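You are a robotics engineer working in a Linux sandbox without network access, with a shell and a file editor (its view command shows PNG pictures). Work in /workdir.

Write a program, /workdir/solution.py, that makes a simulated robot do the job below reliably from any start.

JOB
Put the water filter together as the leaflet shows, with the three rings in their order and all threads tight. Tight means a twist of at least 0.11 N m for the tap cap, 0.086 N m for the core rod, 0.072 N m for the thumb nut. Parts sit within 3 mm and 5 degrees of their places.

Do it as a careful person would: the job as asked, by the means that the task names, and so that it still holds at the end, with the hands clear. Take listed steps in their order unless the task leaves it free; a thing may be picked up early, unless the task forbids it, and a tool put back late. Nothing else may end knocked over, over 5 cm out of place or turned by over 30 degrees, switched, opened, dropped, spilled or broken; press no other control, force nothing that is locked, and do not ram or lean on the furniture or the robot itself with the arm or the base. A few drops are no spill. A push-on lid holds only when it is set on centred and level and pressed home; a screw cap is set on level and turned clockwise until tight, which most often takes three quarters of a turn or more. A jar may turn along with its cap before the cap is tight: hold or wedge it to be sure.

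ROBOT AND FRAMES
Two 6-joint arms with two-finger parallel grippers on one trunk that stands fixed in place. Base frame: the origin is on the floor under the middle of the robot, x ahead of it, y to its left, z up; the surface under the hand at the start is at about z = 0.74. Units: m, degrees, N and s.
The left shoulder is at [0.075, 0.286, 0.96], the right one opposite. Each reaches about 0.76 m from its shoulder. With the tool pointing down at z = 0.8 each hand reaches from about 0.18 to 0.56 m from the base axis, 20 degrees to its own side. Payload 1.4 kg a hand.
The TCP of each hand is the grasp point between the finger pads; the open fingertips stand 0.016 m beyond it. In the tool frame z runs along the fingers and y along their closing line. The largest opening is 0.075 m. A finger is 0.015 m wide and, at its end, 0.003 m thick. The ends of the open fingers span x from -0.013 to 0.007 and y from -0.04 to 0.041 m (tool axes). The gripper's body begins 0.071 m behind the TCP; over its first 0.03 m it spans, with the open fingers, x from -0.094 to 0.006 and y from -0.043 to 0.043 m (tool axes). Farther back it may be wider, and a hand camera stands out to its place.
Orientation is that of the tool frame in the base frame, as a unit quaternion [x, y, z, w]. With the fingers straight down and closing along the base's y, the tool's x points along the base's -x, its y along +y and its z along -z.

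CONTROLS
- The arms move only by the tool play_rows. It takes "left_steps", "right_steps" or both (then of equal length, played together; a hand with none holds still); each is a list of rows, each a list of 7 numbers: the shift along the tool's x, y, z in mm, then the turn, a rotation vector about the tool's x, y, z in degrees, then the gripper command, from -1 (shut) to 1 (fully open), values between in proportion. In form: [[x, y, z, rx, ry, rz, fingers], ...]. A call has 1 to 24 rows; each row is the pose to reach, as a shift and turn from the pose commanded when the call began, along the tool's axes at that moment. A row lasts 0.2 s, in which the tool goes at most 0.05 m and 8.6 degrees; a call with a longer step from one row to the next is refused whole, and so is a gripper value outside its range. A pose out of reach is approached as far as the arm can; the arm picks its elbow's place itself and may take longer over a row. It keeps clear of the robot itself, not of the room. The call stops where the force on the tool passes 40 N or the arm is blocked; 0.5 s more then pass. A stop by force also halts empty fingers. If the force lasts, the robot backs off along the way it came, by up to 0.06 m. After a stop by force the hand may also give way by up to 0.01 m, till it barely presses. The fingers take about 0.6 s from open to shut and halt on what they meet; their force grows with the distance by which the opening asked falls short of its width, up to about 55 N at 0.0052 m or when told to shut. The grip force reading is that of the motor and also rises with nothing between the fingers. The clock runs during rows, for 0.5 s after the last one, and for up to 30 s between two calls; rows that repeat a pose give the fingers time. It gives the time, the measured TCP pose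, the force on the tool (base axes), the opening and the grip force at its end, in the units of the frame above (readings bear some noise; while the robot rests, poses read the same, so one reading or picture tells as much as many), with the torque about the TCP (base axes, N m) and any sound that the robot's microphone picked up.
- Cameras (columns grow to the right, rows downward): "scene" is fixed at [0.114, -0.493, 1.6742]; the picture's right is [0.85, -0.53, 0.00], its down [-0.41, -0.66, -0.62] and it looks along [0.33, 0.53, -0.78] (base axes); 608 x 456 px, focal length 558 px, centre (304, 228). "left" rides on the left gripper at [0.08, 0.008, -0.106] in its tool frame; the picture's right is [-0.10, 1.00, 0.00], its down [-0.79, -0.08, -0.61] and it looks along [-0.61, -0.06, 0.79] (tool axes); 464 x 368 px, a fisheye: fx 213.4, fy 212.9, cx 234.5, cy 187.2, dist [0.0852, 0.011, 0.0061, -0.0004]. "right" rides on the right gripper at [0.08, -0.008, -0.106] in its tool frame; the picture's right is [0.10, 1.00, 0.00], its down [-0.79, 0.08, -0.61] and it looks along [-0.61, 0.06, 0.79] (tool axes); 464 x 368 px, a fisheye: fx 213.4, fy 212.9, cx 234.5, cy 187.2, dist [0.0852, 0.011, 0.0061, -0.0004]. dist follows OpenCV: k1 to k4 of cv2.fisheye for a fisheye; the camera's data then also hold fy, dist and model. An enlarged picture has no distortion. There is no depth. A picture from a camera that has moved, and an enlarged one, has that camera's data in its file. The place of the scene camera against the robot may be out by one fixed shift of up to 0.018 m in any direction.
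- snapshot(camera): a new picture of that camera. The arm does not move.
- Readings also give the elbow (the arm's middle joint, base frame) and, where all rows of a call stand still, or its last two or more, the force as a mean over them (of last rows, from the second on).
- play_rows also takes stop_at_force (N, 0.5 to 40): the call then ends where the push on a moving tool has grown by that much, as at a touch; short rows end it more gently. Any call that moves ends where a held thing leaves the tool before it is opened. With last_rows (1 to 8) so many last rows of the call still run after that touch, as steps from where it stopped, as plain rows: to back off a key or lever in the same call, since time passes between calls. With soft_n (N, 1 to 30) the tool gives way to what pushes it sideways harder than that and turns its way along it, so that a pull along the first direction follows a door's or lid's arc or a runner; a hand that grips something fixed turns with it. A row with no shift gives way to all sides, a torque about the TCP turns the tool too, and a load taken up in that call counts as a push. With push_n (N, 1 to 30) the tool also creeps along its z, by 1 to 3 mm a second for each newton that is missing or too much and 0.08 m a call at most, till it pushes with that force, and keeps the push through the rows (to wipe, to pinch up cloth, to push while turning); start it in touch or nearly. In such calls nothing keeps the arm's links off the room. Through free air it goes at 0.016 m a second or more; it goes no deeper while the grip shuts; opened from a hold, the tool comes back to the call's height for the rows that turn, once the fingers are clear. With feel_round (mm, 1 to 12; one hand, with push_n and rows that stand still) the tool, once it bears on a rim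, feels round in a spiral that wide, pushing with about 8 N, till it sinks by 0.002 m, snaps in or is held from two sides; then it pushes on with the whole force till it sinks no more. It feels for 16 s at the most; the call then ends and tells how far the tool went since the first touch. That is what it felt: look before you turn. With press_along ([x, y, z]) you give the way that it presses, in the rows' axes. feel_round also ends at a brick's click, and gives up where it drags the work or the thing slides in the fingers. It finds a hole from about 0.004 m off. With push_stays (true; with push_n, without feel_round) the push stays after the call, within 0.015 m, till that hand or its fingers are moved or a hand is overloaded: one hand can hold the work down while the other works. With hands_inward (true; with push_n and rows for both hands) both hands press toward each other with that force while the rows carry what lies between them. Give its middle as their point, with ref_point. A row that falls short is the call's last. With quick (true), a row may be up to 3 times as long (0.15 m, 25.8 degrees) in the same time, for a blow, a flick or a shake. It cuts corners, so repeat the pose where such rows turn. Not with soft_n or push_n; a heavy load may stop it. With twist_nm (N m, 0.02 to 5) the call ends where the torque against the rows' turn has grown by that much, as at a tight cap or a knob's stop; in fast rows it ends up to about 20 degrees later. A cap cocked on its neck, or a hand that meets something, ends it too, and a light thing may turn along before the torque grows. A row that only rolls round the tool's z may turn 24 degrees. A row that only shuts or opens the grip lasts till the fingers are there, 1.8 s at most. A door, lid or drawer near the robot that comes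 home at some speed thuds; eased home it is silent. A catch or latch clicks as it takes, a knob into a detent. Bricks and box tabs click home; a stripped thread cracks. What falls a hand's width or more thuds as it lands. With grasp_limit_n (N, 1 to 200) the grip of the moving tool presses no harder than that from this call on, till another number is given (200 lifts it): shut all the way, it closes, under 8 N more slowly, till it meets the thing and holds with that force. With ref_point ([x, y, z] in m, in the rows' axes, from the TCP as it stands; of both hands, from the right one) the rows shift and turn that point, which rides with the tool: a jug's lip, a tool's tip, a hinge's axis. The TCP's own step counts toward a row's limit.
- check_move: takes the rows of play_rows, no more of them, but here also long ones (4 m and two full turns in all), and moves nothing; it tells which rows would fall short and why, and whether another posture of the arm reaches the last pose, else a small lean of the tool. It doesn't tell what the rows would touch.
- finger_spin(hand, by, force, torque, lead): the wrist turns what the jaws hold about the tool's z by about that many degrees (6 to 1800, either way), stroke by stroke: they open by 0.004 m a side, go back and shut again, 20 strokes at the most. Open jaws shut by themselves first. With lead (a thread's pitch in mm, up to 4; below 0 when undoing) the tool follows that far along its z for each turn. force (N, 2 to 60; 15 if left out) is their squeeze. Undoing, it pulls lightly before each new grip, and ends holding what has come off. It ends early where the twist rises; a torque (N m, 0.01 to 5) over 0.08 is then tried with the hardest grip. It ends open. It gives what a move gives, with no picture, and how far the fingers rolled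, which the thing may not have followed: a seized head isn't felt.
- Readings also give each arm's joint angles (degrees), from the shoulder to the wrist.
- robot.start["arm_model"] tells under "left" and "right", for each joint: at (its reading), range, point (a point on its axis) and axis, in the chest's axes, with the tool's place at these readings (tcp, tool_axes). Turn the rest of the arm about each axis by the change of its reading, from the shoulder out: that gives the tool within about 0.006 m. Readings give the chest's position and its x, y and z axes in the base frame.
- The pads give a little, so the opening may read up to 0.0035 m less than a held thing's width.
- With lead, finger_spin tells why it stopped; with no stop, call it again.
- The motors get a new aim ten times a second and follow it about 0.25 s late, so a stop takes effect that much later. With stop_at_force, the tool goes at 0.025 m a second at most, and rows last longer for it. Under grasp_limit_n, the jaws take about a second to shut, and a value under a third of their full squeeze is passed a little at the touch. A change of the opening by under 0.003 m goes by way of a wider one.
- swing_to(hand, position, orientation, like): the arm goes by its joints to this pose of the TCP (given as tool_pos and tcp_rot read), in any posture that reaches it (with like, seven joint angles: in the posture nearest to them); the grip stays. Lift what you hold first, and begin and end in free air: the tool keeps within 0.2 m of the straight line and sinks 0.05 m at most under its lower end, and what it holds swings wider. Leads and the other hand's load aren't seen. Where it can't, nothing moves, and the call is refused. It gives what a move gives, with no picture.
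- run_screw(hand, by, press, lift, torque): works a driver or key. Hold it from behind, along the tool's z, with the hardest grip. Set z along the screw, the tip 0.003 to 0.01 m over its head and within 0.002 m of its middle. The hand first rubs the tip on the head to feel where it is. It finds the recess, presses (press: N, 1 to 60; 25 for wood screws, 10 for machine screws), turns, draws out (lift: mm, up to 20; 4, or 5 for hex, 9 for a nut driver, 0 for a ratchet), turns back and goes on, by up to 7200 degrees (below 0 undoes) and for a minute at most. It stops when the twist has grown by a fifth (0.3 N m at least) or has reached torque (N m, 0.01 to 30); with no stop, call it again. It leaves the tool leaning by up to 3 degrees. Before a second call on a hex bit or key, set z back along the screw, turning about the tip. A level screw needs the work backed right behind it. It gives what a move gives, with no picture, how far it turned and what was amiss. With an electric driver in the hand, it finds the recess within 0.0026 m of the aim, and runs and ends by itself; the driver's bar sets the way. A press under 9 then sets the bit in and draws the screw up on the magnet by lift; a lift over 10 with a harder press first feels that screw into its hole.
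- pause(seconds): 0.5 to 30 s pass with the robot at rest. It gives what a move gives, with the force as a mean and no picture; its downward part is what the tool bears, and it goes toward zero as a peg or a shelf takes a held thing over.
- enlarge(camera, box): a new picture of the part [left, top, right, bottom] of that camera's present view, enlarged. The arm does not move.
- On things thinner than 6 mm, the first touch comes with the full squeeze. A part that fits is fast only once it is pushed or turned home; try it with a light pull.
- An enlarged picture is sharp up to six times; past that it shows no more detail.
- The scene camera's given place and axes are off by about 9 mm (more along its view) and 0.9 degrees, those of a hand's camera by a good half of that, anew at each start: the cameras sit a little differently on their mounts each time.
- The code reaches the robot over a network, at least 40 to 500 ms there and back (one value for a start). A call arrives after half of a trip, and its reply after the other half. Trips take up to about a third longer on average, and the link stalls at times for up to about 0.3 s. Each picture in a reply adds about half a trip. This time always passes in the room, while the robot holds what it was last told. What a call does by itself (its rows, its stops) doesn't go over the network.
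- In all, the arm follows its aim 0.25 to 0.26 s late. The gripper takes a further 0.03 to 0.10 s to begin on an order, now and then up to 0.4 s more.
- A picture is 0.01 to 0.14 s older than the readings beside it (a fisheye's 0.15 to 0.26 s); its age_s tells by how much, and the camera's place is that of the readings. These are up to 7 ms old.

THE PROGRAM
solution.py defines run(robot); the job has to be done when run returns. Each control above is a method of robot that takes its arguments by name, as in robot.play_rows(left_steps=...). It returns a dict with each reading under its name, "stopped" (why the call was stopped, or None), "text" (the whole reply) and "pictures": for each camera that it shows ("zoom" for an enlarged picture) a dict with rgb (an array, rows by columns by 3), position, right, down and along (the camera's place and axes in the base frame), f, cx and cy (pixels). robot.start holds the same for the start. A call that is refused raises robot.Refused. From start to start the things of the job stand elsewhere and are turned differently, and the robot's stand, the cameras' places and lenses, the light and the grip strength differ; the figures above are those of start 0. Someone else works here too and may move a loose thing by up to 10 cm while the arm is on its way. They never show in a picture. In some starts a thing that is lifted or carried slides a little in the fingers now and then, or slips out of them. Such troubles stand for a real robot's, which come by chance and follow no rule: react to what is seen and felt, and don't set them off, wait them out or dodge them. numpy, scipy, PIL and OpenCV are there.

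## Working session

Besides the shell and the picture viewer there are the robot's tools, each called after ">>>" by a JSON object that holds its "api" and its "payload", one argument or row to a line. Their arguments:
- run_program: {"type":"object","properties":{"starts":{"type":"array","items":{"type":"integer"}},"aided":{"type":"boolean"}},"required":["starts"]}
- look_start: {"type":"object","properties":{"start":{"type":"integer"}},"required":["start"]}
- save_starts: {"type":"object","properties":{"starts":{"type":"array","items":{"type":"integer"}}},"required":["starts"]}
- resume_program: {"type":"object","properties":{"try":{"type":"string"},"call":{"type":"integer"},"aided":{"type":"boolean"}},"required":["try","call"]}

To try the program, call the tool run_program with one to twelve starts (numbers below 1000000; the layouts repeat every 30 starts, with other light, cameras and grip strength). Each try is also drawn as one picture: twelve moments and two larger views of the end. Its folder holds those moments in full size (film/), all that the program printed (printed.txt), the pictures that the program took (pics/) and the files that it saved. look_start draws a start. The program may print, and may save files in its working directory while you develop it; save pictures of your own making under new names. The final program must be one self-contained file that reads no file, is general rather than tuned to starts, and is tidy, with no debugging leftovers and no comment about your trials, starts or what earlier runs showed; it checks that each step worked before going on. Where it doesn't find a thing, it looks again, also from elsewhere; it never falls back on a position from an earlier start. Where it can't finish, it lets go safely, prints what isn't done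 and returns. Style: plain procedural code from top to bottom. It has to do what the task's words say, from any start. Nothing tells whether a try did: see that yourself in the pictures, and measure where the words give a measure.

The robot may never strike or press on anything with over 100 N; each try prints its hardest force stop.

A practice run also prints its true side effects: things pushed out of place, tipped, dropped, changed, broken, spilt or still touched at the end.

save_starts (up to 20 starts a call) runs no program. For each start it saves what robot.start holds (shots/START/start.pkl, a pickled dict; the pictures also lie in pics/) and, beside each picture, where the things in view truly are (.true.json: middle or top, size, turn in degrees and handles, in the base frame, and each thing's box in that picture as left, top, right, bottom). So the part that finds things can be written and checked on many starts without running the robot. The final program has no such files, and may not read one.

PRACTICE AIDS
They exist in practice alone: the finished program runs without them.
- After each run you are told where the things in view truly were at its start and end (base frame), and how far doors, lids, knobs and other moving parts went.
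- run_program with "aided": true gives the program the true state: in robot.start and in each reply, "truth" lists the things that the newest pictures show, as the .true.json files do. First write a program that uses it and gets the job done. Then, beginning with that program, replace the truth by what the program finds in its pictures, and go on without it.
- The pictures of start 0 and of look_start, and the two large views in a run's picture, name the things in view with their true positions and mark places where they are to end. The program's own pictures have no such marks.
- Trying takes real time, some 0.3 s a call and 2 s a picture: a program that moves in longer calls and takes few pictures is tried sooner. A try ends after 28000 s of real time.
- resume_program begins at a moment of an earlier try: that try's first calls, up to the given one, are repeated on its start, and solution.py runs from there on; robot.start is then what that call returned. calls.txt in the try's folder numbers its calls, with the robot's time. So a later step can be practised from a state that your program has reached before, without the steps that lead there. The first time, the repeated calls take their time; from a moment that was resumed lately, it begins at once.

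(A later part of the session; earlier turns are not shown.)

```bash
cd /workdir && cat prog/10_head* prog/20_geometry* prog/50_motion*
```

```text
"""Put the water filter together.

Lengths are in mm and angles in degrees; a pose is a 4 x 4 matrix. Every part is round, so it is found by laying
the edges of its half section over the hand cameras' pictures. The same sightings calibrate the two arms.
"""
import cv2
import numpy as np
from scipy.spatial.transform import Rotation

X, Y, Z = np.eye(3)
HANDS = ("left", "right")
TABLE = 740.0

# Half sections as (radius, height) above the part's underside.
RING = [(8.7, 0.65), (21.85, 0.65), (22.15, 18.9), (21, 20.1), (9.6, 20.1), (8.7, 18.9), (8.7, 0.65)]
SECTION = {
    "tank": [(0, 0), (72, 0), (70, 35), (66, 39), (8, 39), (8, 129), (4, 129), (4, 165.4), (3, 167), (0, 167)],
    "tank wall": [(65, 39), (65, 135), (62.5, 135)],
    "tap": [(0, 22), (4.8, 22), (10.5, 39), (10.5, 70), (7.5, 70), (6.5, 68.5), (6.5, 45), (0, 45)],
    "plunger": [(0, 0), (3.7, 0), (5.96, 3), (6, 34.65), (5.15, 35.85), (0, 35.85)],
    "cap": [(0, 0), (16.12, 0), (15.8, 25.3), (0, 27)],
    "deck": [(4.5, 0), (60, 0), (61, 5.9), (69.5, 5.9), (69.5, 17.9), (67.2, 17.9), (65.9, 9.8), (14.2, 9.8),
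             (14.2, 20.4), (13, 21.9), (4.4, 21.9), (4.5, 0)],
    "gasket": [(14.75, 0), (28, 0), (28.05, 9.1), (14.6, 9.1), (14.75, 0)],
    "rod": [(0, 0), (8.06, 0), (8.1, 62.7), (6.5, 63), (3.85, 63), (3.7, 84), (3, 86), (0, 86)],
    "red ring": RING, "yellow ring": RING,
    "black ring": [(8.7, 0.2), (22, 0.2), (22.35, 18.4), (21.2, 19.6), (9.7, 19.6), (8.7, 18.4), (8.7, 0.2)],
    "sleeve": [(22.8, 1.5), (28.4, 0), (28.25, 65.5), (23.95, 65.5), (23, 64), (22.8, 1.5)],
    "plate": [(5.4, 0), (28.1, 0), (28.15, 9.15), (5.55, 9.15), (5.4, 0)],
    "nut": [(0, 0), (15.2, 0), (14.95, 18.35), (0, 20)],
    "upper tank": [(62, 0), (64.5, 0), (65, 12), (62, 12), (62, 0)],
    "upper wall": [(65, 12), (65, 118), (62.6, 118)],
    "lid": [(0, 0), (60, 0), (61, 6), (67, 6), (67, 10), (11, 15), (13, 35), (11, 37), (0, 37)],
}
CLEAR = ("tank wall", "upper wall")
# Parts that are spotted by their upright sides, as darker or lighter than what lies beside them.
SLIM = {"plunger": -1, "rod": 1}
TAP = np.array([107.7, 0, 0])
PIECES = {"tank": [("tank wall", 0 * X), ("tap", TAP)], "upper tank": [("upper wall", 0 * X)]}

# In the leaflet's order. rims: circles (radius, height) by which the part is spotted; tips: height of the
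# fingertips on it; width: what they close on; seat: height of its underside in the finished filter; meets: the
# heights of its underside at which it has to find its way over or into something.
PART = {
    "tank": dict(colour="blue", rims=[(70, 35), (65, 135)], tips=110, width=17, seat=0, meets=[]),
    "plunger": dict(colour="black", rims=[(6, 5), (6, 18), (6, 32)], tips=27, width=12, seat=46, meets=[70]),
    "cap": dict(colour="blue", rims=[(16, 1), (16, 25)], tips=15, width=32, seat=62, meets=[82, 70], force=30),
    "deck": dict(colour="blue", rims=[(69.5, 18)], tips=13.5, width=28, seat=129, meets=[167]),
    "gasket": dict(colour="orange", rims=[(28, 9)], tips=3, width=56, seat=139, meets=[167, 151]),
    "rod": dict(colour="white", rims=[(8, 42), (8, 58), (3.5, 85)], tips=44, width=16, seat=151, meets=[167], force=45),
    "red ring": dict(colour="red", rims=[(22, 19)], tips=6, width=44, seat=151, meets=[237, 214]),
    "yellow ring": dict(colour="yellow", rims=[(22, 19)], tips=6, width=44, seat=171, meets=[237, 214]),
    "black ring": dict(colour="black", rims=[(22, 19)], tips=6, width=44, seat=191, meets=[237, 214]),
    "sleeve": dict(colour="white", rims=[(28, 65)], tips=46, width=56, seat=148, meets=[237, 211]),
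    "plate": dict(colour="blue", rims=[(28, 9)], tips=3, width=56, seat=213, meets=[237]),
    "nut": dict(colour="white", rims=[(15, 18)], tips=7, width=30, seat=222, meets=[237], force=28),
    "upper tank": dict(colour=None, rims=[(64, 12), (64, 118)], tips=100, width=3.5, seat=139, meets=[245, 147], force=45),
    "lid": dict(colour="blue", rims=[(67, 10)], tips=20, width=26, seat=250, meets=[257]),
}

# The threads: the twist that is tight (N m), the pitch, and the turn from the first touch to the stop.
THREAD = {"cap": (0.11, 2.0, 1080), "rod": (0.086, 1.25, 2160), "nut": (0.072, 1.25, 2160)}
# What the joints' friction alone adds to the reading of a twist.
IDLE_TWIST = 0.1

# Ranges of hue, saturation and value.
COLOUR = {
    "blue": [(203, 232), (0.33, 1), (0.1, 1)], "red": [(-5, 12), (0.42, 1), (0.2, 1)],
    "orange": [(11, 21), (0.55, 1), (0.25, 1)], "yellow": [(39, 58), (0.48, 1), (0.25, 1)],
    "black": [(0, 360), (0, 0.4), (0, 0.42)], "white": [(0, 360), (0, 0.2), (0.45, 1)],
    "wood": [(20, 42), (0.24, 0.56), (0.2, 1)], None: [(0, 360), (0, 1), (0, 1)],
}

# Where the right hand looks at the table from: x, y, height, yaw and pitch. It rests at the last one.
VIEWPOINTS = [(330, -120, 270, 50, 5), (480, -170, 270, 0, 25), (330, -230, 250, -30, 0),
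              (510, -420, 240, 25, 22), (270, -420, 270, 30, 5)]

# Joint limits, the lag that friction leaves in each joint, and the play between each motor and its link.
LOWEST = np.array([-140, -85, 20, -87, -87, -117])
HIGHEST = np.array([140, 117, 172, 87, 87, 117])
LAG = np.array([0.28, 0.55, 0.5, 0.35, 0.33, 0.3])
PLAY = np.array([0.15, 0.05, 0.04, 0.05, 0.08, 0.07])
# Stiffness of the joints, from N m a radian to N mm a square degree.
STIFFNESS = np.array([80, 80, 80, 40, 10, 10]) * 1000 * np.radians(1) ** 2
# The upper front edge (x, z) of the platform that the arms stand on, and the radius and top of an arm's post.
PLATFORM = np.array([162, 855])
POST = np.array([76, 45])

# The middle of the fingers' ends, and a finger's outline from its front root round the tip to its back (tool frame).
TIP = np.array([1.0, 0, 16])
FINGER = np.array([[13, 22, -60], [9, 6.3, -16.7], [6.9, 1.7, 13.6], [4.7, 0, 16], [-8.5, 0, 14.8], [-45, 0.9, -33]])
WIDE_OPEN = 75.0

# The stretch of table within the arms' reach, as its two corners.
FIELD = np.array([[150, -720], [800, 720]])

# The sides from which a part may be taken, and how far the fingers may lean outward.
YAWS = np.arange(-180, 180, 10)
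PITCHES = np.array([-15, -5, 5, 13, 21, 28, 35, 41, 46])
TANK_WEIGHT = 5.5

# What is known while the job runs.
job, arms, things = {}, {}, {}


# ---------------------------------------------------------------- geometry

def unit(v):
    return v / (np.linalg.norm(v, axis=-1, keepdims=True) + 1e-12)


def pose(R=np.eye(3), p=0 * X):
    T = np.zeros(np.broadcast_shapes(np.shape(R)[:-2], np.shape(p)[:-1]) + (4, 4))
    T[..., :3, :3], T[..., :3, 3], T[..., 3, 3] = R, p, 1
    return T


def shift(p):
    return pose(p=p)


def turn(v):
    """The turn by a rotation vector, or by each of many."""
    R = Rotation.from_rotvec(np.radians(np.reshape(v, (-1, 3)))).as_matrix()
    return pose(R.reshape(np.shape(v) + (3,)))


def about(axis, angle):
    return turn(np.multiply.outer(angle, axis))


def turn_of(T):
    v = Rotation.from_matrix(T[..., :3, :3].reshape(-1, 3, 3)).as_rotvec()
    return np.degrees(v).reshape(T.shape[:-2] + (3,))


def place(T):
    return T[..., :3, 3].copy()


def inverse(T):
    return np.linalg.inv(T)


def apply(T, points):
    return points @ T[:3, :3].T + T[:3, 3]


def heading(v):
    return np.degrees(np.arctan2(v[..., 1], v[..., 0]))


def lean(T):
    return np.degrees(np.arccos(np.clip(T[2, 2], -1, 1)))


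def pitch_of(T):
    """How far a tool's fingers lean away from its camera."""
    return np.degrees(np.arcsin(-T[2, 0]))


def on_table(T):
    return shift([*place(T)[:2], TABLE]) @ about(Z, heading(T[:3, 0]))


def links(q):
    """Poses of the elbow, the wrist and the tool in the arm's own frame."""
    q = np.moveaxis(q, -1, 0)
    elbow = about(Z, q[0]) @ shift(20 * X) @ about(Y, q[1]) @ shift(264 * Z)
    wrist = elbow @ about(Y, q[2] - 90) @ shift([245, 0, 60])
    hand = wrist @ about(Y, q[3]) @ shift(74 * X) @ about(Z, q[4]) @ about(X, q[5])
    return elbow, wrist, hand @ shift([166.3, 0, -44]) @ about(Y, 90)


def solve_arm(T):
    """Joint angles for a tool pose in the arm's own frame; out of reach they lie beyond the limits."""
    w = place(T @ shift([-44, 0, -166.3]))
    swing = heading(w)
    T = about(Z, -swing) @ T @ about(Y, -90)
    pitch = np.arctan2(-T[..., 2, 0], T[..., 0, 0])
    side = np.degrees(np.arcsin(np.clip(T[..., 1, 0], -1, 1)))
    rest = about(Z, -side) @ about(Y, -np.degrees(pitch)) @ T
    out, up = np.hypot(w[..., 0], w[..., 1]) - 20 - 74 * np.cos(pitch), w[..., 2] + 74 * np.sin(pitch)
    upper, fore = 264, np.hypot(245, 60)
    bend = np.arccos(np.clip((out ** 2 + up ** 2 - upper ** 2 - fore ** 2) / (2 * upper * fore), -1, 1))
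    shoulder = np.degrees(np.arctan2(out, up) - np.arctan2(fore * np.sin(bend), upper + fore * np.cos(bend)))
    elbow = np.degrees(bend + np.arctan2(60, 245))
    roll = np.degrees(np.arctan2(rest[..., 2, 1], rest[..., 1, 1]))
    return np.stack([swing, shoulder, elbow, np.degrees(pitch) - shoulder - elbow + 90, side, roll], -1)


def joint_room(q):
    return np.minimum(q - LOWEST, HIGHEST - q).min(-1)


def arm_base(hand, error):
    """An arm's error is the shift and turn of its base, six joint offsets and the turn of its camera."""
    return arms[hand]["base"] @ shift(error[..., :3]) @ turn(error[..., 3:6])


def tool_at(hand, q=None, error=None):
    """Where the tool truly is at these joint angles (by default the present ones)."""
    q = arms[hand]["links"] if q is None else q
    error = arms[hand]["error"] if error is None else error
    return arm_base(hand, error) @ links(q + error[..., 6:12])[2]


def camera_at(hand, q=None, error=None):
    error = arms[hand]["error"] if error is None else error
    return tool_at(hand, q, error) @ shift(TIP) @ turn(error[..., 12:]) @ shift(-TIP) @ arms[hand]["mount"]


def joints_for(hand, T):
    error = arms[hand]["error"]
    return solve_arm(inverse(arm_base(hand, error)) @ T) - error[6:12]


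# ---------------------------------------------------------------- keeping clear

def hand_balls(gap):
    """Balls (x, y, z, radius) in the tool frame that fill the fingers, the gripper's body and its camera."""
    balls = []
    for z in (14, 8, 1, -8, -18, -30, -43, -58):
        r, back = np.interp(-z, [-16, 17, 60], [1.5, 4, 13]), np.interp(-z, [-16, 62], [-8, -94])
        for x in np.linspace(7 - r, back + r, int((7 - back) / (2 * r + 3)) + 1):
            balls += [(x, side * (gap / 2 + r), z, r) for side in (-1, 1)]
    balls += [(x, y, -86, 18) for x in (-10, -44, -78) for y in (-28, 0, 28)]
    balls += [(-44, 0, -120, 36), (-44, 0, -175, 68), (20, 0, -114, 9), (40, 0, -114, 9), (60, 0, -114, 9)]
    return np.array(balls + [(88, 0, -116, 20)])


def part_balls(name, T):
    """Small balls over the outside of a part."""
    model = model_of(name)
    points = corners(model, 16)
    walls = [points * [1, 1, 0] + z * Z for z in np.arange(15, points[:, 2].max(), 15)]
    outer = np.hypot(points[:, 0], points[:, 1]) > radius(name) - 0.1
    points = np.unique(np.vstack([points] + [wall[outer] for wall in walls]).round(), axis=0)
    return np.c_[apply(T, points), np.ones(len(points))]


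def gap_to(model, T, centres, radii):
    """For each ball, its distance from the model, taken as filled down to its underside; 40 at the most."""
    out = np.full(centres.shape[:-1], 40.0)
    radii = np.broadcast_to(radii, out.shape)
    middle, size = extent(model)
    near = np.linalg.norm(centres - apply(T, middle), axis=-1) - radii < size + 40
    points = apply(inverse(T), centres[near])
    for name, at in model:
        s, p = np.array(SECTION[name], float), points - at
        r, z = np.hypot(p[:, :1], p[:, 1:2]), p[:, 2:]
        side = np.abs(r - (s[1:, 0] + s[:-1, 0]) / 2) - np.abs(np.diff(s[:, 0])) / 2
        above = np.maximum(z - np.maximum(s[1:, 1], s[:-1, 1]), -z)
        out[near] = np.minimum(out[near], np.hypot(np.maximum(side, 0), np.maximum(above, 0)).min(1) - radii[near])
    return out


def ball_centres(q, balls):
    """Where the hand's balls, and five more along the forearm, lie in the arm's own frame."""
    elbow, wrist, tool = links(q)
    centres = balls[:, :3] @ np.swapaxes(tool[..., :3, :3], -1, -2) + place(tool)[..., None, :]
    return np.concatenate([centres, np.linspace(place(elbow), place(wrist), 5, axis=-2)], -2)


def gap_to_body(hand, centres):
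    platform = (centres + place(arms[hand]["base"]))[..., ::2] - PLATFORM
    post = np.stack([np.hypot(centres[..., 0], centres[..., 1]), centres[..., 2]], -1) - POST
    return np.linalg.norm(np.maximum([platform, post], 0), axis=-1).min(0)


def clearance(hand, q, gap, obstacles, other_tool, load=None):
    """For each set of joint angles, how far the hand, the forearm and the load stay from everything.

    The robot guards its body by its own readings, so the hand has to be clear of it by those as well."""
    balls = hand_balls(gap) if load is None else np.vstack([hand_balls(gap), part_balls(*load)])
    error, radii = arms[hand]["error"], np.r_[balls[:, 3], [40] * 5]
    centres = ball_centres(q + error[6:12], balls)
    least = np.minimum(gap_to_body(hand, centres), gap_to_body(hand, ball_centres(q, balls))) - radii - 4
    centres = apply(arm_base(hand, error), centres)
    least = np.minimum(least, np.where(radii > 5, centres[..., 2] - radii - TABLE - 8, 40))
    least = np.minimum(least, np.linalg.norm(centres - apply(other_tool, -100 * Z), axis=-1) - radii - 130)
    for model, T in obstacles:
        least = np.minimum(least, gap_to(model, T, centres, radii))
    return least.min(-1)


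# ---------------------------------------------------------------- moving

def other_hand(hand):
    return HANDS[hand == "left"]


def note_joints(hand, T):
    arm = arms[hand]
    arm["q"] = solve_arm(inverse(arm["base"]) @ T)
    arm["links"] = np.clip(arm.get("links", arm["q"]), arm["q"] - PLAY, arm["q"] + PLAY)


def read_pose(reply, hand):
    return pose(Rotation.from_quat(reply[hand + "_tcp_rot"]).as_matrix(), 1000 * np.array(reply[hand + "_tool_pos"]))


def note_reply(reply):
    job["reply"] = {k: v for k, v in reply.items() if k != "pictures"}
    for hand in HANDS:
        note_joints(hand, read_pose(reply, hand))
        arms[hand]["gap"] = 1000 * reply[hand + "_finger_gap"]


def play(hand, aims, gaps=None, **options):
    """Send joint aims and finger openings as rows; False if the robot stopped short."""
    arm = arms[hand]
    gaps = np.broadcast_to(arm["opening"] if gaps is None else gaps, len(aims))
    for first in range(0, len(aims), 24):
        chunk, openings = np.array(aims[first:first + 24]), gaps[first:first + 24]
        steps = inverse(links(arm["aim"])[2]) @ links(chunk)[2]
        rows = np.c_[place(steps), turn_of(steps), np.clip(2 * openings / WIDE_OPEN - 1, -1, 1)]
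        reply = job["robot"].play_rows(**{hand + "_steps": rows.tolist()}, **options)
        note_reply(reply)
        arm["aim"], arm["opening"] = chunk[-1], openings[-1]
        for aim in chunk:
            arm["trail"] = np.clip(arm["trail"], aim - LAG, aim + LAG)
        if reply["stopped"] or "out of reach" in reply["text"] or "short" in reply["text"]:
            arm.update(aim=arm["q"], trail=arm["q"], adrift=True)
            return False
    return True


def follow(hand, aims, gaps=None):
    ran, load = play(hand, aims, gaps, quick=True), arms[hand]["load"]
    if load and not holds(hand, load[0]):
        raise RuntimeError("the fingers have lost the " + load[0])
    if not ran:
        raise RuntimeError("the " + hand + " hand was stopped on its way")


def holds(hand, name):
    return max(PART[name]["width"] - 4.5, 0.3) < arms[hand]["gap"] < PART[name]["width"] + 0.5


def paced(way, mm, degrees, ease=0):
    """Joint angles along the way, so far apart at the most, the first and last few of them closer."""
    fine = np.vstack([np.linspace(a, b, 30) for a, b in zip(way, way[1:])])
    T = links(fine)[2]
    steps = inverse(T[:-1]) @ T[1:]
    size = np.maximum(np.linalg.norm(place(steps), axis=1) / mm, np.linalg.norm(turn_of(steps), axis=1) / degrees)
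    gone = np.r_[0, np.cumsum(np.maximum(size, np.abs(np.diff(fine, axis=0)).max(1) / 1.5 / degrees) + 1e-9)]
    speed = np.convolve(np.ones(int(gone[-1]) + 1), np.ones(ease + 1))
    return np.array([np.interp(np.cumsum(speed) / speed.sum() * gone[-1], gone, joint) for joint in fine.T]).T


def find_way(hand, goal, gap):
    """Joint angles to go through, so that the hand and its load pass over everything."""
    start, scene = arms[hand]["q"], (gap, others(), tool_at(other_hand(hand)), arms[hand]["load"])
    ends = clearance(hand, np.array([start, goal]), *scene)
    ways = [[start, goal]]
    for level in TABLE + np.arange(100, 440, 55):
        up, over = (raised(hand, q, level) for q in (start, goal))
        ways += [[start, up, goal], [start, over, goal], [start, up, over, goal]]
    best = (-np.inf,)
    for way in ways:
        q = paced(way, 12, 5)
        tips = place(tool_at(hand, np.vstack([start, q])))
        near_ends = [end - 2 + 0.15 * np.linalg.norm(tips[1:] - tips[k], axis=1) for end, k in zip(ends, (0, -1))]
        clear = clearance(hand, q, *scene)
        spare = (clear - np.minimum(np.minimum(*near_ends), 28)).min()
        if spare >= 0:
            return way[1:]
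        if clear.min() > min(*ends, 10) - 4 and spare > best[0]:
            best = spare, way
    log("   tight way", best[0], ends)  #DEV
    if len(best) == 1:
        raise RuntimeError("the hand has no clear way")
    return best[1][1:]


def raised(hand, q, level):
    """Joint angles with the tool lifted to that level, and drawn in or leant as far as the reach demands."""
    T = tool_at(hand, q)
    inward = unit((place(arms[hand]["base"]) - place(T)) * [1, 1, 0])
    options = joints_for(hand, shift(max(level - T[2, 3], 0) * Z + np.outer(np.arange(0, 300, 15), inward)) @ T)
    return np.clip(options[np.argmax(options[:, 2] > min(q[2], 40) - 1)], LOWEST + 1, HIGHEST - 1)


def travel(hand, T, gap=None):
    """Go to a tool pose through free air."""
    arm = arms[hand]
    gap = arm["opening"] if gap is None else gap
    goal = np.clip(joints_for(hand, T), LOWEST, HIGHEST)
    way = [arm["aim"]] + find_way(hand, goal, max(gap, arm["gap"]))
    aims = paced(way, *((45, 10) if arm["load"] else (65, 15)), ease=2)
    follow(hand, [*aims, goal], gap)
    arm["droop"] = 0
    renew_aim(hand)


def renew_aim(hand):
    """After a stop the robot's aim is not known exactly; give it anew."""
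    arm = arms[hand]
    if arm.pop("adrift", False):
        aim = arm["base"] @ links(arm["aim"])[2]
        note_reply(job["robot"].swing_to(hand=hand, position=(place(aim) / 1000).tolist(),
                                         orientation=Rotation.from_matrix(aim[:3, :3]).as_quat().tolist(),
                                         like=job["reply"][hand + "_joint angles"]))


def between(start, end, mm=5.0, degrees=4.0):
    """Poses in even steps from start to end, with the fingertips on a straight line."""
    start, end = start @ shift(TIP), end @ shift(TIP)
    move, spin = place(end) - place(start), turn_of(inverse(start) @ end)
    count = int(max(np.linalg.norm(move) / mm, np.linalg.norm(spin) / degrees)) + 1
    share = np.arange(1, count + 1)[:, None] / count
    return shift(share * move) @ start @ turn(share * spin) @ shift(-TIP)


def aims_for(hand, poses, press=0.0):
    """Aims that lead the soft joints through these poses, pressing down with so many newtons."""
    arm = arms[hand]
    path = joints_for(hand, np.array(poses))
    lead = [(arm["aim"] - arm["trail"]) / LAG]
    for step in np.diff([arm["links"], *path], axis=0):
        lead.append(np.clip(0.7 * lead[-1] + step / 0.1, -1, 1))
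    heights = (tool_at(hand, path[:, None] + np.eye(7, 6)) @ shift(TIP))[..., 2, 3]
    push = np.reshape(press, (-1, 1)) * (heights[:, 6:] - heights[:, :6]) / STIFFNESS
    return np.clip(path + arm["droop"] + (LAG + PLAY) * np.array(lead[1:]) + push, LOWEST - 1, HIGHEST + 1)


def slide(hand, poses, press=0.0):
    follow(hand, aims_for(hand, poses, press))


def creep(hand, goal, tolerance, tries=4):
    """Bring the tool to a pose near by, in free air, until the readings show it there."""
    arm = arms[hand]
    for left in range(tries, -1, -1):
        arm["droop"] = np.clip(0.4 * arm["droop"] + 0.6 * (arm["trail"] - arm["q"]), -0.7, 0.7)
        miss = apply(tool_at(hand), TIP) - apply(goal, TIP)
        trace = [*trace, miss] if left < tries else [miss]  #DEV
        if left == 0 or np.linalg.norm(miss * [1, 1, 0.5]) < tolerance:
            log("     creep", *trace)  #DEV
            return
        slide(hand, between(tool_at(hand), goal, 10))


# ---------------------------------------------------------------- looking

def look(hand, points=None, box=None):
    """A picture from this hand at rest: the whole, or enlarged around these points or to this box."""
    arm = arms[hand]
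    size = np.array(arm["lens"]["mask"].shape[::-1])
    if points is not None:
        uv = np.clip(project(dict(arm["lens"], pose=camera_at(hand)), points), 0, size)
        half = np.clip(np.ptp(uv, axis=0).max() / 2, 35, 130)
        middle = np.clip((uv.min(0) + uv.max(0)) / 2, half, size - half)
        box = np.r_[middle - half, middle + half]
    for _ in range(3):
        if box is None:
            view = as_view(job["robot"].snapshot(camera=hand)["pictures"][hand])
        else:
            view = as_view(job["robot"].enlarge(camera=hand, box=[int(edge) for edge in box])["pictures"]["zoom"])
        before = tool_at(hand, arm["q"])
        note_joints(hand, view["pose"] @ inverse(arm["given mount"]))
        if np.linalg.norm(place(tool_at(hand, arm["q"])) - place(before)) < 0.8:
            break
        log("     still moving", place(tool_at(hand, arm["q"])) - place(before))  #DEV
    view.update(hand=hand, q=arm["links"], pose=camera_at(hand), rgb=cv2.transform(view["rgb"], arm["balance"]))
    view["mask"] = hand_mask(view, arm["gap"])
    return view


def around(name, T, margin):
    """Points that enclose a part with some room to spare."""
    points = corners(model_of(name))
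    return apply(T, points + margin * unit(points - points.mean(0)))


def find_fingers(hand):
    """Find where the camera truly sits on the hand, from a picture of the open fingers."""
    arm = arms[hand]
    points, tangents = [], []
    for side in (-1, 1):
        line = (FINGER + arm["gap"] / 2 * Y) * [1, side, 1]
        for a, b, count in zip(line[1:], line[2:], (20, 2, 8, 30)):
            points.append(np.linspace(a, b, count + 2)[1:-1])
            tangents.append(np.tile(unit(b - a), (count, 1)))
    model = np.array([np.vstack(points), np.vstack(tangents)])
    view = look(hand, apply(tool_at(hand), model[0] * [1, 1.3, 1]))
    view.update(pose=arm["given mount"], mask=0 * view["mask"])
    T = search(view, model, np.eye(4), 16, np.arange(-28, 29, 4))
    T, score, _ = fit([view], model, T, (10, 0.01, 0.01), (3, 2, 1.5))
    log("  fingers", hand, place(T), round(score, 2))  #DEV
    if score > 0.5:
        arm["mount"] = inverse(T) @ arm["given mount"]
    return score > 0.5


def balance_colours(hand):
    """Take the colour cast out of this hand's pictures, so that its own fingers look neutral."""
    view = look(hand)
    own = cv2.erode(view["mask"], np.ones((15, 15)))[:260] > 0
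    colour = view["rgb"][:260][own].mean(0)
    arms[hand]["balance"] = np.diag(colour.mean() / colour)
```

```bash
cd /workdir && cat prog/60_survey.py prog/70_handle.py
```

```text
def stance(hand, x, y, z, yaw, pitch):
    """A tool pose for the right hand, or its mirror image for the left; pitch leans the fingers outward."""
    side = 1 if hand == "right" else -1
    return shift([x, side * y, TABLE + z]) @ about(Z, side * yaw) @ about(Y, 180 - pitch)


def home(hand):
    return stance(hand, *VIEWPOINTS[-1])


def rest(hand):
    """Take this hand out of the other one's way."""
    if np.linalg.norm(place(tool_at(hand)) - place(home(hand))) > 40:
        travel(hand, home(hand))


def set_up(robot):
    job.clear()
    job.update(robot=robot, fitted=[], turned=0, misses=[])
    forget_sightings()
    chest = pose(np.array(robot.start["chest axes"]).T, 1000 * np.array(robot.start["chest position"]))
    for hand, side in zip(HANDS, (1, -1)):
        lens = as_view(robot.start["pictures"][hand])
        mount = inverse(read_pose(robot.start, hand)) @ lens["pose"]
        arms[hand] = {"base": chest @ shift([60, 300 * side, 0]), "error": np.zeros(15), "lens": lens,
                      "given mount": mount, "mount": mount, "balance": np.eye(3), "opening": WIDE_OPEN,
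                      "load": None, "droop": 0}
    note_reply(robot.start)
    for arm in arms.values():
        arm.update(aim=arm["q"], trail=arm["q"])


def look_round(hand):
    """Pictures of the table from all this hand's viewpoints."""
    views = []
    for viewpoint in VIEWPOINTS:
        travel(hand, stance(hand, *viewpoint), WIDE_OPEN)
        views += [look(hand), look(hand, box=(132, 20, 332, 220))]
    return views


def survey():
    """Look over the table with both hands."""
    views = []
    first, second = sorted(HANDS, key=lambda hand: abs(tool_at(hand)[1, 3]))
    rest(second)
    for hand in (first, second):
        for viewpoint in VIEWPOINTS:
            travel(hand, stance(hand, *viewpoint), WIDE_OPEN)
            if find_fingers(hand):
                break
        else:
            raise RuntimeError("a hand camera does not show its fingers")
        balance_colours(hand)
        views += look_round(hand)
    keep("survey", views)  #DEV
    map_table(views)
    map_ground(views)
    for name in PART:
        things.setdefault(name, {"pose": np.eye(4), "state": "lost"})


# ---------------------------------------------------------------- choosing grips

def grip(name, pitch, side=1):
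    """The tool's pose on a part, in the part's frame. The upper tank is taken by its wall, on either side."""
    at = side * 63.8 * (name == "upper tank") * Y + PART[name]["tips"] * Z
    return shift(at) @ about(Y, 180 - pitch) @ shift(-TIP)


def height(name):
    return corners(model_of(name))[:, 2].max()


def hover(name):
    """How far the hand rises from a part to be clear above it."""
    return max(35, height(name) - PART[name]["tips"] + 15)


def merit(hand, poses, rise, gap, obstacles, margin=1):
    """How good each tool pose is, from there up by rise: 2 at best, below 0 where it is out of reach or collides."""
    q = joints_for(hand, np.array([shift(z * Z) @ poses for z in (0, rise / 2, rise)]))
    room = joint_room(q).min(0)
    clear = np.full(room.shape, -10.0)
    if (room > 2).any():
        clear[room > 2] = clearance(hand, q[:, room > 2], gap, obstacles, home(other_hand(hand))).min(0)
    wrist = (q[0, ..., 4] / 90) ** 2 + (q[0, ..., 5] / 120) ** 2
    value = np.minimum(room / 15, 1) * 0.6 + np.minimum(clear / 8, 1) + 0.4 - 0.2 * wrist
    return np.where((room > 2) & (clear > margin), value, -10)


def pick_merit(hand, name, T, grips, gap):
    """The merit of each grip, from each side, on a part that stands there.

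    The camera should see the part, and the fingers shun the trays' rims and the sides from which they missed it."""
    poses = T @ about(Z, YAWS) @ grips[:, None]
    value = merit(hand, poses, hover(name), gap, others(name) + [(model_of(name), T)] * (name == "tank"))
    if PART[name]["tips"] < 12 and T[2, 3] < TABLE + 15:
        tips = np.array([place(poses @ shift(TIP + [x, y, 0])) for x in (-8, 8) for y in (-gap / 2 - 2, gap / 2 + 2)])
        from_rim = (ground(tips) + 2) * np.sign(ground(place(T)[None]))
        value -= np.clip(12 - from_rim.min(0), 0, 20) / 8
    eyes = place(shift(hover(name) * Z) @ poses @ arms[hand]["mount"])
    line = np.linspace(eyes, apply(T, height(name) / 2 * Z), 12)
    gaps = [gap_to_body(hand, line - place(arms[hand]["base"]))] + [gap_to(*thing, line, 0) for thing in others(name)]
    value -= 0.8 * (np.min(gaps, (0, 1)) < 8)
    return value - sum(0.6 * (poses[..., :3, 1] @ across) ** 4 for missed, across in job["misses"] if missed == name)


def swing_room(hand, name, grips):
    """For each grip and side, how far the hand can turn round the part on its thread: clockwise and back."""
    poses = shift(apply(things["tank"]["pose"], seat_of(name) + 3 * Z)) @ about(Z, YAWS) @ grips[:, None]
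    free = merit(hand, poses, 4, PART[name]["width"] + 12, others(name), margin=6.5) > 0
    return np.array([np.cumprod([np.roll(free, way * k, 1) for k in range(1, 19)], 0).sum(0) for way in (1, -1)]) * 10


def fit_merit(hand, name, grips):
    """The merit of each grip, from each side, for putting the part in its place on the tank."""
    part = PART[name]
    poses = shift(apply(things["tank"]["pose"], seat_of(name))) @ about(Z, YAWS) @ grips[:, None]
    rise = max(part["meets"][0] + 14 - part["seat"], hover(name))
    value = merit(hand, shift(6 * Z) @ poses, rise - 6, part["width"] + 12, others(name))
    return value - np.maximum(90 - swing_room(hand, name, grips).min(0), 0) / 40 if name in THREAD else value


def choose_grip(name, goal_merit):
    """The merit, hand, opening and grip that are best both for taking the part and for where it is to go."""
    best = (-np.inf,)
    for hand in HANDS:
        for side in (-1, 1) if name == "upper tank" else (1,):
            grips = grip(name, PITCHES, side)
            ahead = goal_merit(hand, name, grips).max(1) - ((PITCHES - 21) / 35) ** 2
            for spare in (11, 19):
                gap = PART[name]["width"] + spare
                T = shift(place(things[name]["pose"]))
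                value = pick_merit(hand, name, T, grips, gap) + ahead[:, None] + spare / 50
                i, k = np.unravel_index(value.argmax(), value.shape)
                if value[i, k] > best[0]:
                    best = value[i, k], hand, gap, about(Z, YAWS[k]) @ grips[i]
                    note = (PITCHES[i], YAWS[k], side, ahead[i])  #DEV
    log("  grip", name, *best[:3], "pitch, yaw, side, ahead", *note)  #DEV
    return best


# ---------------------------------------------------------------- taking and setting down

def sight(hand, name):
    """Look closely at a loose part; its pose, or None if it is not where it was."""
    thing, model, covers = things[name], model_of(name), others(name)
    view = look(hand, around(name, thing["pose"], 16))
    T = search(view, model, thing["pose"], 12, (-6, 0, 6), covers)
    T, score, cov = fit([view], model, T, (4, 1, 3), covers=covers)
    share, _ = colour_share(view, name, T, covers)
    log("  sight", name, place(T) - place(thing["pose"]), turn_to_upright(T), score, share)  #DEV
    keep("sight " + name, [view], T=T)  #DEV
    if score < 0.35 or share < 0.4 or np.linalg.norm(place(T) - place(thing["pose"])) > 18:
        thing.update(state="lost", mark=None)
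        assign([look(hand)], [name], 0.4)
        return None
    if np.linalg.norm(place(T) - place(thing["pose"])) > 8:
        thing["mark"] = None
    thing.update(state="loose", pose=shift(place(T)) @ about(Z, heading(T[:3, 0])))
    if T[2, 3] < TABLE + 15:
        note_sighting(view, name, T, cov)
        calibrate()
    return camera_at(hand, view["q"]) @ inverse(view["pose"]) @ T


def shut(hand, name, T, held):
    """Close the fingers, with this grip, on the part that stands at T."""
    play(hand, [arms[hand]["aim"]], 0, grasp_limit_n=PART[name].get("force", 24))
    log("  shut", name, arms[hand]["gap"], job["reply"][hand + "_gripper_force"], truly(name))  #DEV
    load = inverse(tool_at(hand)) @ shift(place(T)) @ about(Z, heading(T[:3, 0]))
    load[1, 3] = inverse(held)[1, 3]
    arms[hand]["load"] = (name, load)
    things[name].update(state="held", mark=None)
    if not holds(hand, name):
        raise RuntimeError("the fingers missed the " + name)


def rise(hand, mm):
    T = tool_at(hand)
    slide(hand, between(T, shift(mm * Z) @ T, 14))


def take(name, hand, gap, held):
    """Take hold of a part with this grip."""
    rest(other_hand(hand))
    travel(hand, shift(place(things[name]["pose"]) + hover(name) * Z) @ held, gap)
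    job["misses"].append((name, held[:3, 1]))
    T = sight(hand, name)
    if T is None:
        raise RuntimeError("the " + name + " is not where it was")
    goal = shift(place(T)) @ held
    creep(hand, shift((height(name) - PART[name]["tips"] + 6) * Z) @ goal, 3.0, 3)
    creep(hand, goal, 1.5, 3)
    if tool_at(hand)[2, 3] > goal[2, 3] + 4:
        rise(hand, hover(name))
        raise RuntimeError("the fingers do not get down beside the " + name)
    shut(hand, name, T, held)
    job["misses"].pop()


def unload(hand):
    """Note the held part as standing where it is; the opening that frees it."""
    name, T = arms[hand]["load"][0], held_pose(hand)
    things[name].update(pose=shift(place(T)) @ about(Z, heading(T[:3, 0])), state="loose")
    arms[hand].update(load=None, droop=0)
    return PART[name]["width"] + 12


def let_go(hand):
    """Ease the arm, open the fingers and lift them clear."""
    name = arms[hand]["load"][0]
    play(hand, [arms[hand]["q"]] * 3, [0, 0, unload(hand)])
    rise(hand, hover(name))


def lift_clear(hand):
    """Lift the held part straight up off the table, or off the tank."""
    name, at = arms[hand]["load"][0], place(held_pose(hand))
    on_tank = np.linalg.norm((at - apply(things["tank"]["pose"], seat_of(name)))[:2]) < 20
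    short = TABLE + (PART[name]["meets"][0] + 14 if on_tank else 28) - at[2]
    if short > 2:
        rise(hand, short)


def held_pose(hand):
    return tool_at(hand) @ arms[hand]["load"][1]


def carry_tank(site):
    """Lift the tank a little by its column and set it down at the site."""
    T, best = things["tank"]["pose"], (0,)
    spin = heading(site[:3, 0]) - heading(T[:3, 0])
    for hand in HANDS:
        grips = grip("tank", PITCHES)
        here = pick_merit(hand, "tank", shift(place(T)), grips, 34)
        there = pick_merit(hand, "tank", shift(place(site)) @ about(Z, spin), grips, 34)
        i, k = np.unravel_index((here + there).argmax(), here.shape)
        if here[i, k] + there[i, k] > best[0]:
            best = here[i, k] + there[i, k], hand, 34, about(Z, YAWS[k]) @ grips[i]
            log("  tank grip", *best[:3], PITCHES[i], YAWS[k])  #DEV
    if best[0] <= 0:
        raise RuntimeError("the tank is out of reach")
    hand = best[1]
    take("tank", *best[1:])
    start, end, up = tool_at(hand), site @ inverse(arms[hand]["load"][1]), shift(12 * Z)
    slide(hand, between(start, up @ start, 3.1), press=-TANK_WEIGHT * np.linspace(0.25, 1, 4))
    log("  lifted", place(tool_at(hand)) - place(start), truly("tank"))  #DEV
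    slide(hand, between(up @ start, up @ end, 14, 6), press=-TANK_WEIGHT)
    log("  over", place(tool_at(hand)) - place(end), truly("tank"))  #DEV
    slide(hand, between(up @ end, end, 1.6), press=TANK_WEIGHT * np.linspace(-1, 0.2, 8))
    log("  down", place(tool_at(hand)) - place(end), truly("tank"))  #DEV
    let_go(hand)
    if sight(hand, "tank") is None:
        raise RuntimeError("the tank is not where it was set down")


def free_spot(name, hand, keep_out):
    """The handiest place on bare table for this hand to set a part down."""
    grid = table_grid(10)
    room = ground(grid) + 15
    for model, T in others(name) + keep_out:
        for piece, at in model:
            tall = max(z for _, z in SECTION[piece])
            room = np.minimum(room, np.linalg.norm((grid - apply(T, at))[..., :2], axis=2) - radius(piece) - tall / 3)
    reach = np.linalg.norm((grid - place(arms[hand]["base"]))[..., :2], axis=2)
    cost = (np.linalg.norm(grid - place(things[name]["pose"]), axis=2) / 4 + np.maximum(np.abs(reach - 370) - 70, 0)
            + 3 * np.maximum(280 - grid[..., 0], 0) + 20 * np.maximum(radius(name) + 35 - room, 0))
    return shift([*grid.reshape(-1, 3)[cost.argmin(), :2], TABLE])


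def set_down(hand, name, spot):
    """Stand the held part on the table."""
    held, gap = upright_hold(hand, spot), PART[name]["width"] + 14
    lift_clear(hand)
    goal = spot @ about(Z, YAWS[pick_merit(hand, name, spot, held[None], gap)[0].argmax()]) @ held
    travel(hand, shift(22 * Z) @ goal)
    creep(hand, shift(10 * Z) @ goal, 3, 1)
    slide(hand, between(shift(10 * Z) @ goal, shift(-3 * Z) @ goal, 4))
    let_go(hand)
    if sight(hand, name) is None:
        raise RuntimeError("the " + name + " does not stand where it was set down")


def empty(hand):
    """Stand what the hand holds on the table, or leave it on its thread."""
    if arms[hand]["load"]:
        name = arms[hand]["load"][0]
        if name == "tank":
            rise(hand, TABLE - held_pose(hand)[2, 3])
        if name == "tank" or job["turned"] or not holds(hand, name):
            let_go(hand)
        else:
            set_down(hand, name, free_spot(name, hand, []))


def park(name, keep_out):
    """Move a part to a free place that is easy to reach."""
    places = {hand: free_spot(name, hand, keep_out) for hand in HANDS}
    gap = PART[name]["width"] + 14
    favour = {"left": 0, "right": 0.3}
    value, hand, *how = choose_grip(name, lambda h, _, grips: pick_merit(h, name, places[h], grips, gap) + favour[h])
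    if value < 0:
        raise RuntimeError("the " + name + " is out of reach")
    log("  park", name, hand, place(places[hand]))  #DEV
    take(name, hand, *how)
    set_down(hand, name, places[hand])


def tank_way(site):
    """The room that the tank needs on its way to the site."""
    return [(model_of("tank"), T) for T in between(things["tank"]["pose"], site, 15, 8)]


def in_the_way(site):
    """The loose parts that have to make room before the tank can go to the site."""
    found = []
    for name, thing in things.items():
        spare = [np.linalg.norm((place(thing["pose"]) - apply(T, at))[:2]) - radius(piece) - radius(name)
                 for model, T in tank_way(site) for piece, at in model]
        if name != "tank" and (min(spare) < 18 or spare[-1] < 35):
            found.append(name)
    return found


def choose_site():
    """Where the tank is best worked on: on bare table near both arms, with its tap to the right."""
    grid = table_grid(10)
    left, right = (np.linalg.norm((grid - place(arms[hand]["base"]))[..., :2], axis=2) for hand in HANDS)
    cost = (np.maximum(np.maximum(left, right), 420) + 2 * np.maximum(340 - grid[..., 0], 0)
            + 5 * np.maximum(370 - right, 0) + 3 * np.maximum(100 - ground(grid), 0)
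            + 20 * np.maximum(85 - ground(grid), 0)).ravel()
    sites = []
    for k in np.argsort(cost)[:30]:
        at = np.r_[grid.reshape(-1, 3)[k, :2], TABLE]
        site = shift(at) @ about(Z, -90)
        sites.append((cost[k] + 25 * len(in_the_way(site)), site))
    return min(sites, key=lambda pair: pair[0])[1]


def hemmed_in(site):
    """The loose parts that would be hard to take with the tank at the site."""
    start, things["tank"]["pose"] = things["tank"]["pose"], site
    found = []
    for name in list(PART)[1:]:
        near = np.linalg.norm(place(things[name]["pose"]) - place(site)) < 200
        if near and choose_grip(name, lambda *_: np.zeros((1, 1)))[0] < 1.6:
            found.append(name)
        job["fitted"].append(name)
    things["tank"]["pose"], job["fitted"] = start, []
    return found


def place_tank():
    """Bring the tank to where both hands can reach its top."""
    for hand in HANDS:
        empty(hand)
    site = choose_site()
    log("site", place(site), in_the_way(site))  #DEV
    for name in dict.fromkeys(in_the_way(site) + hemmed_in(site)):
        park(name, tank_way(site))
    if len(between(things["tank"]["pose"], site, 20, 8)) > 1:
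        carry_tank(site)
```

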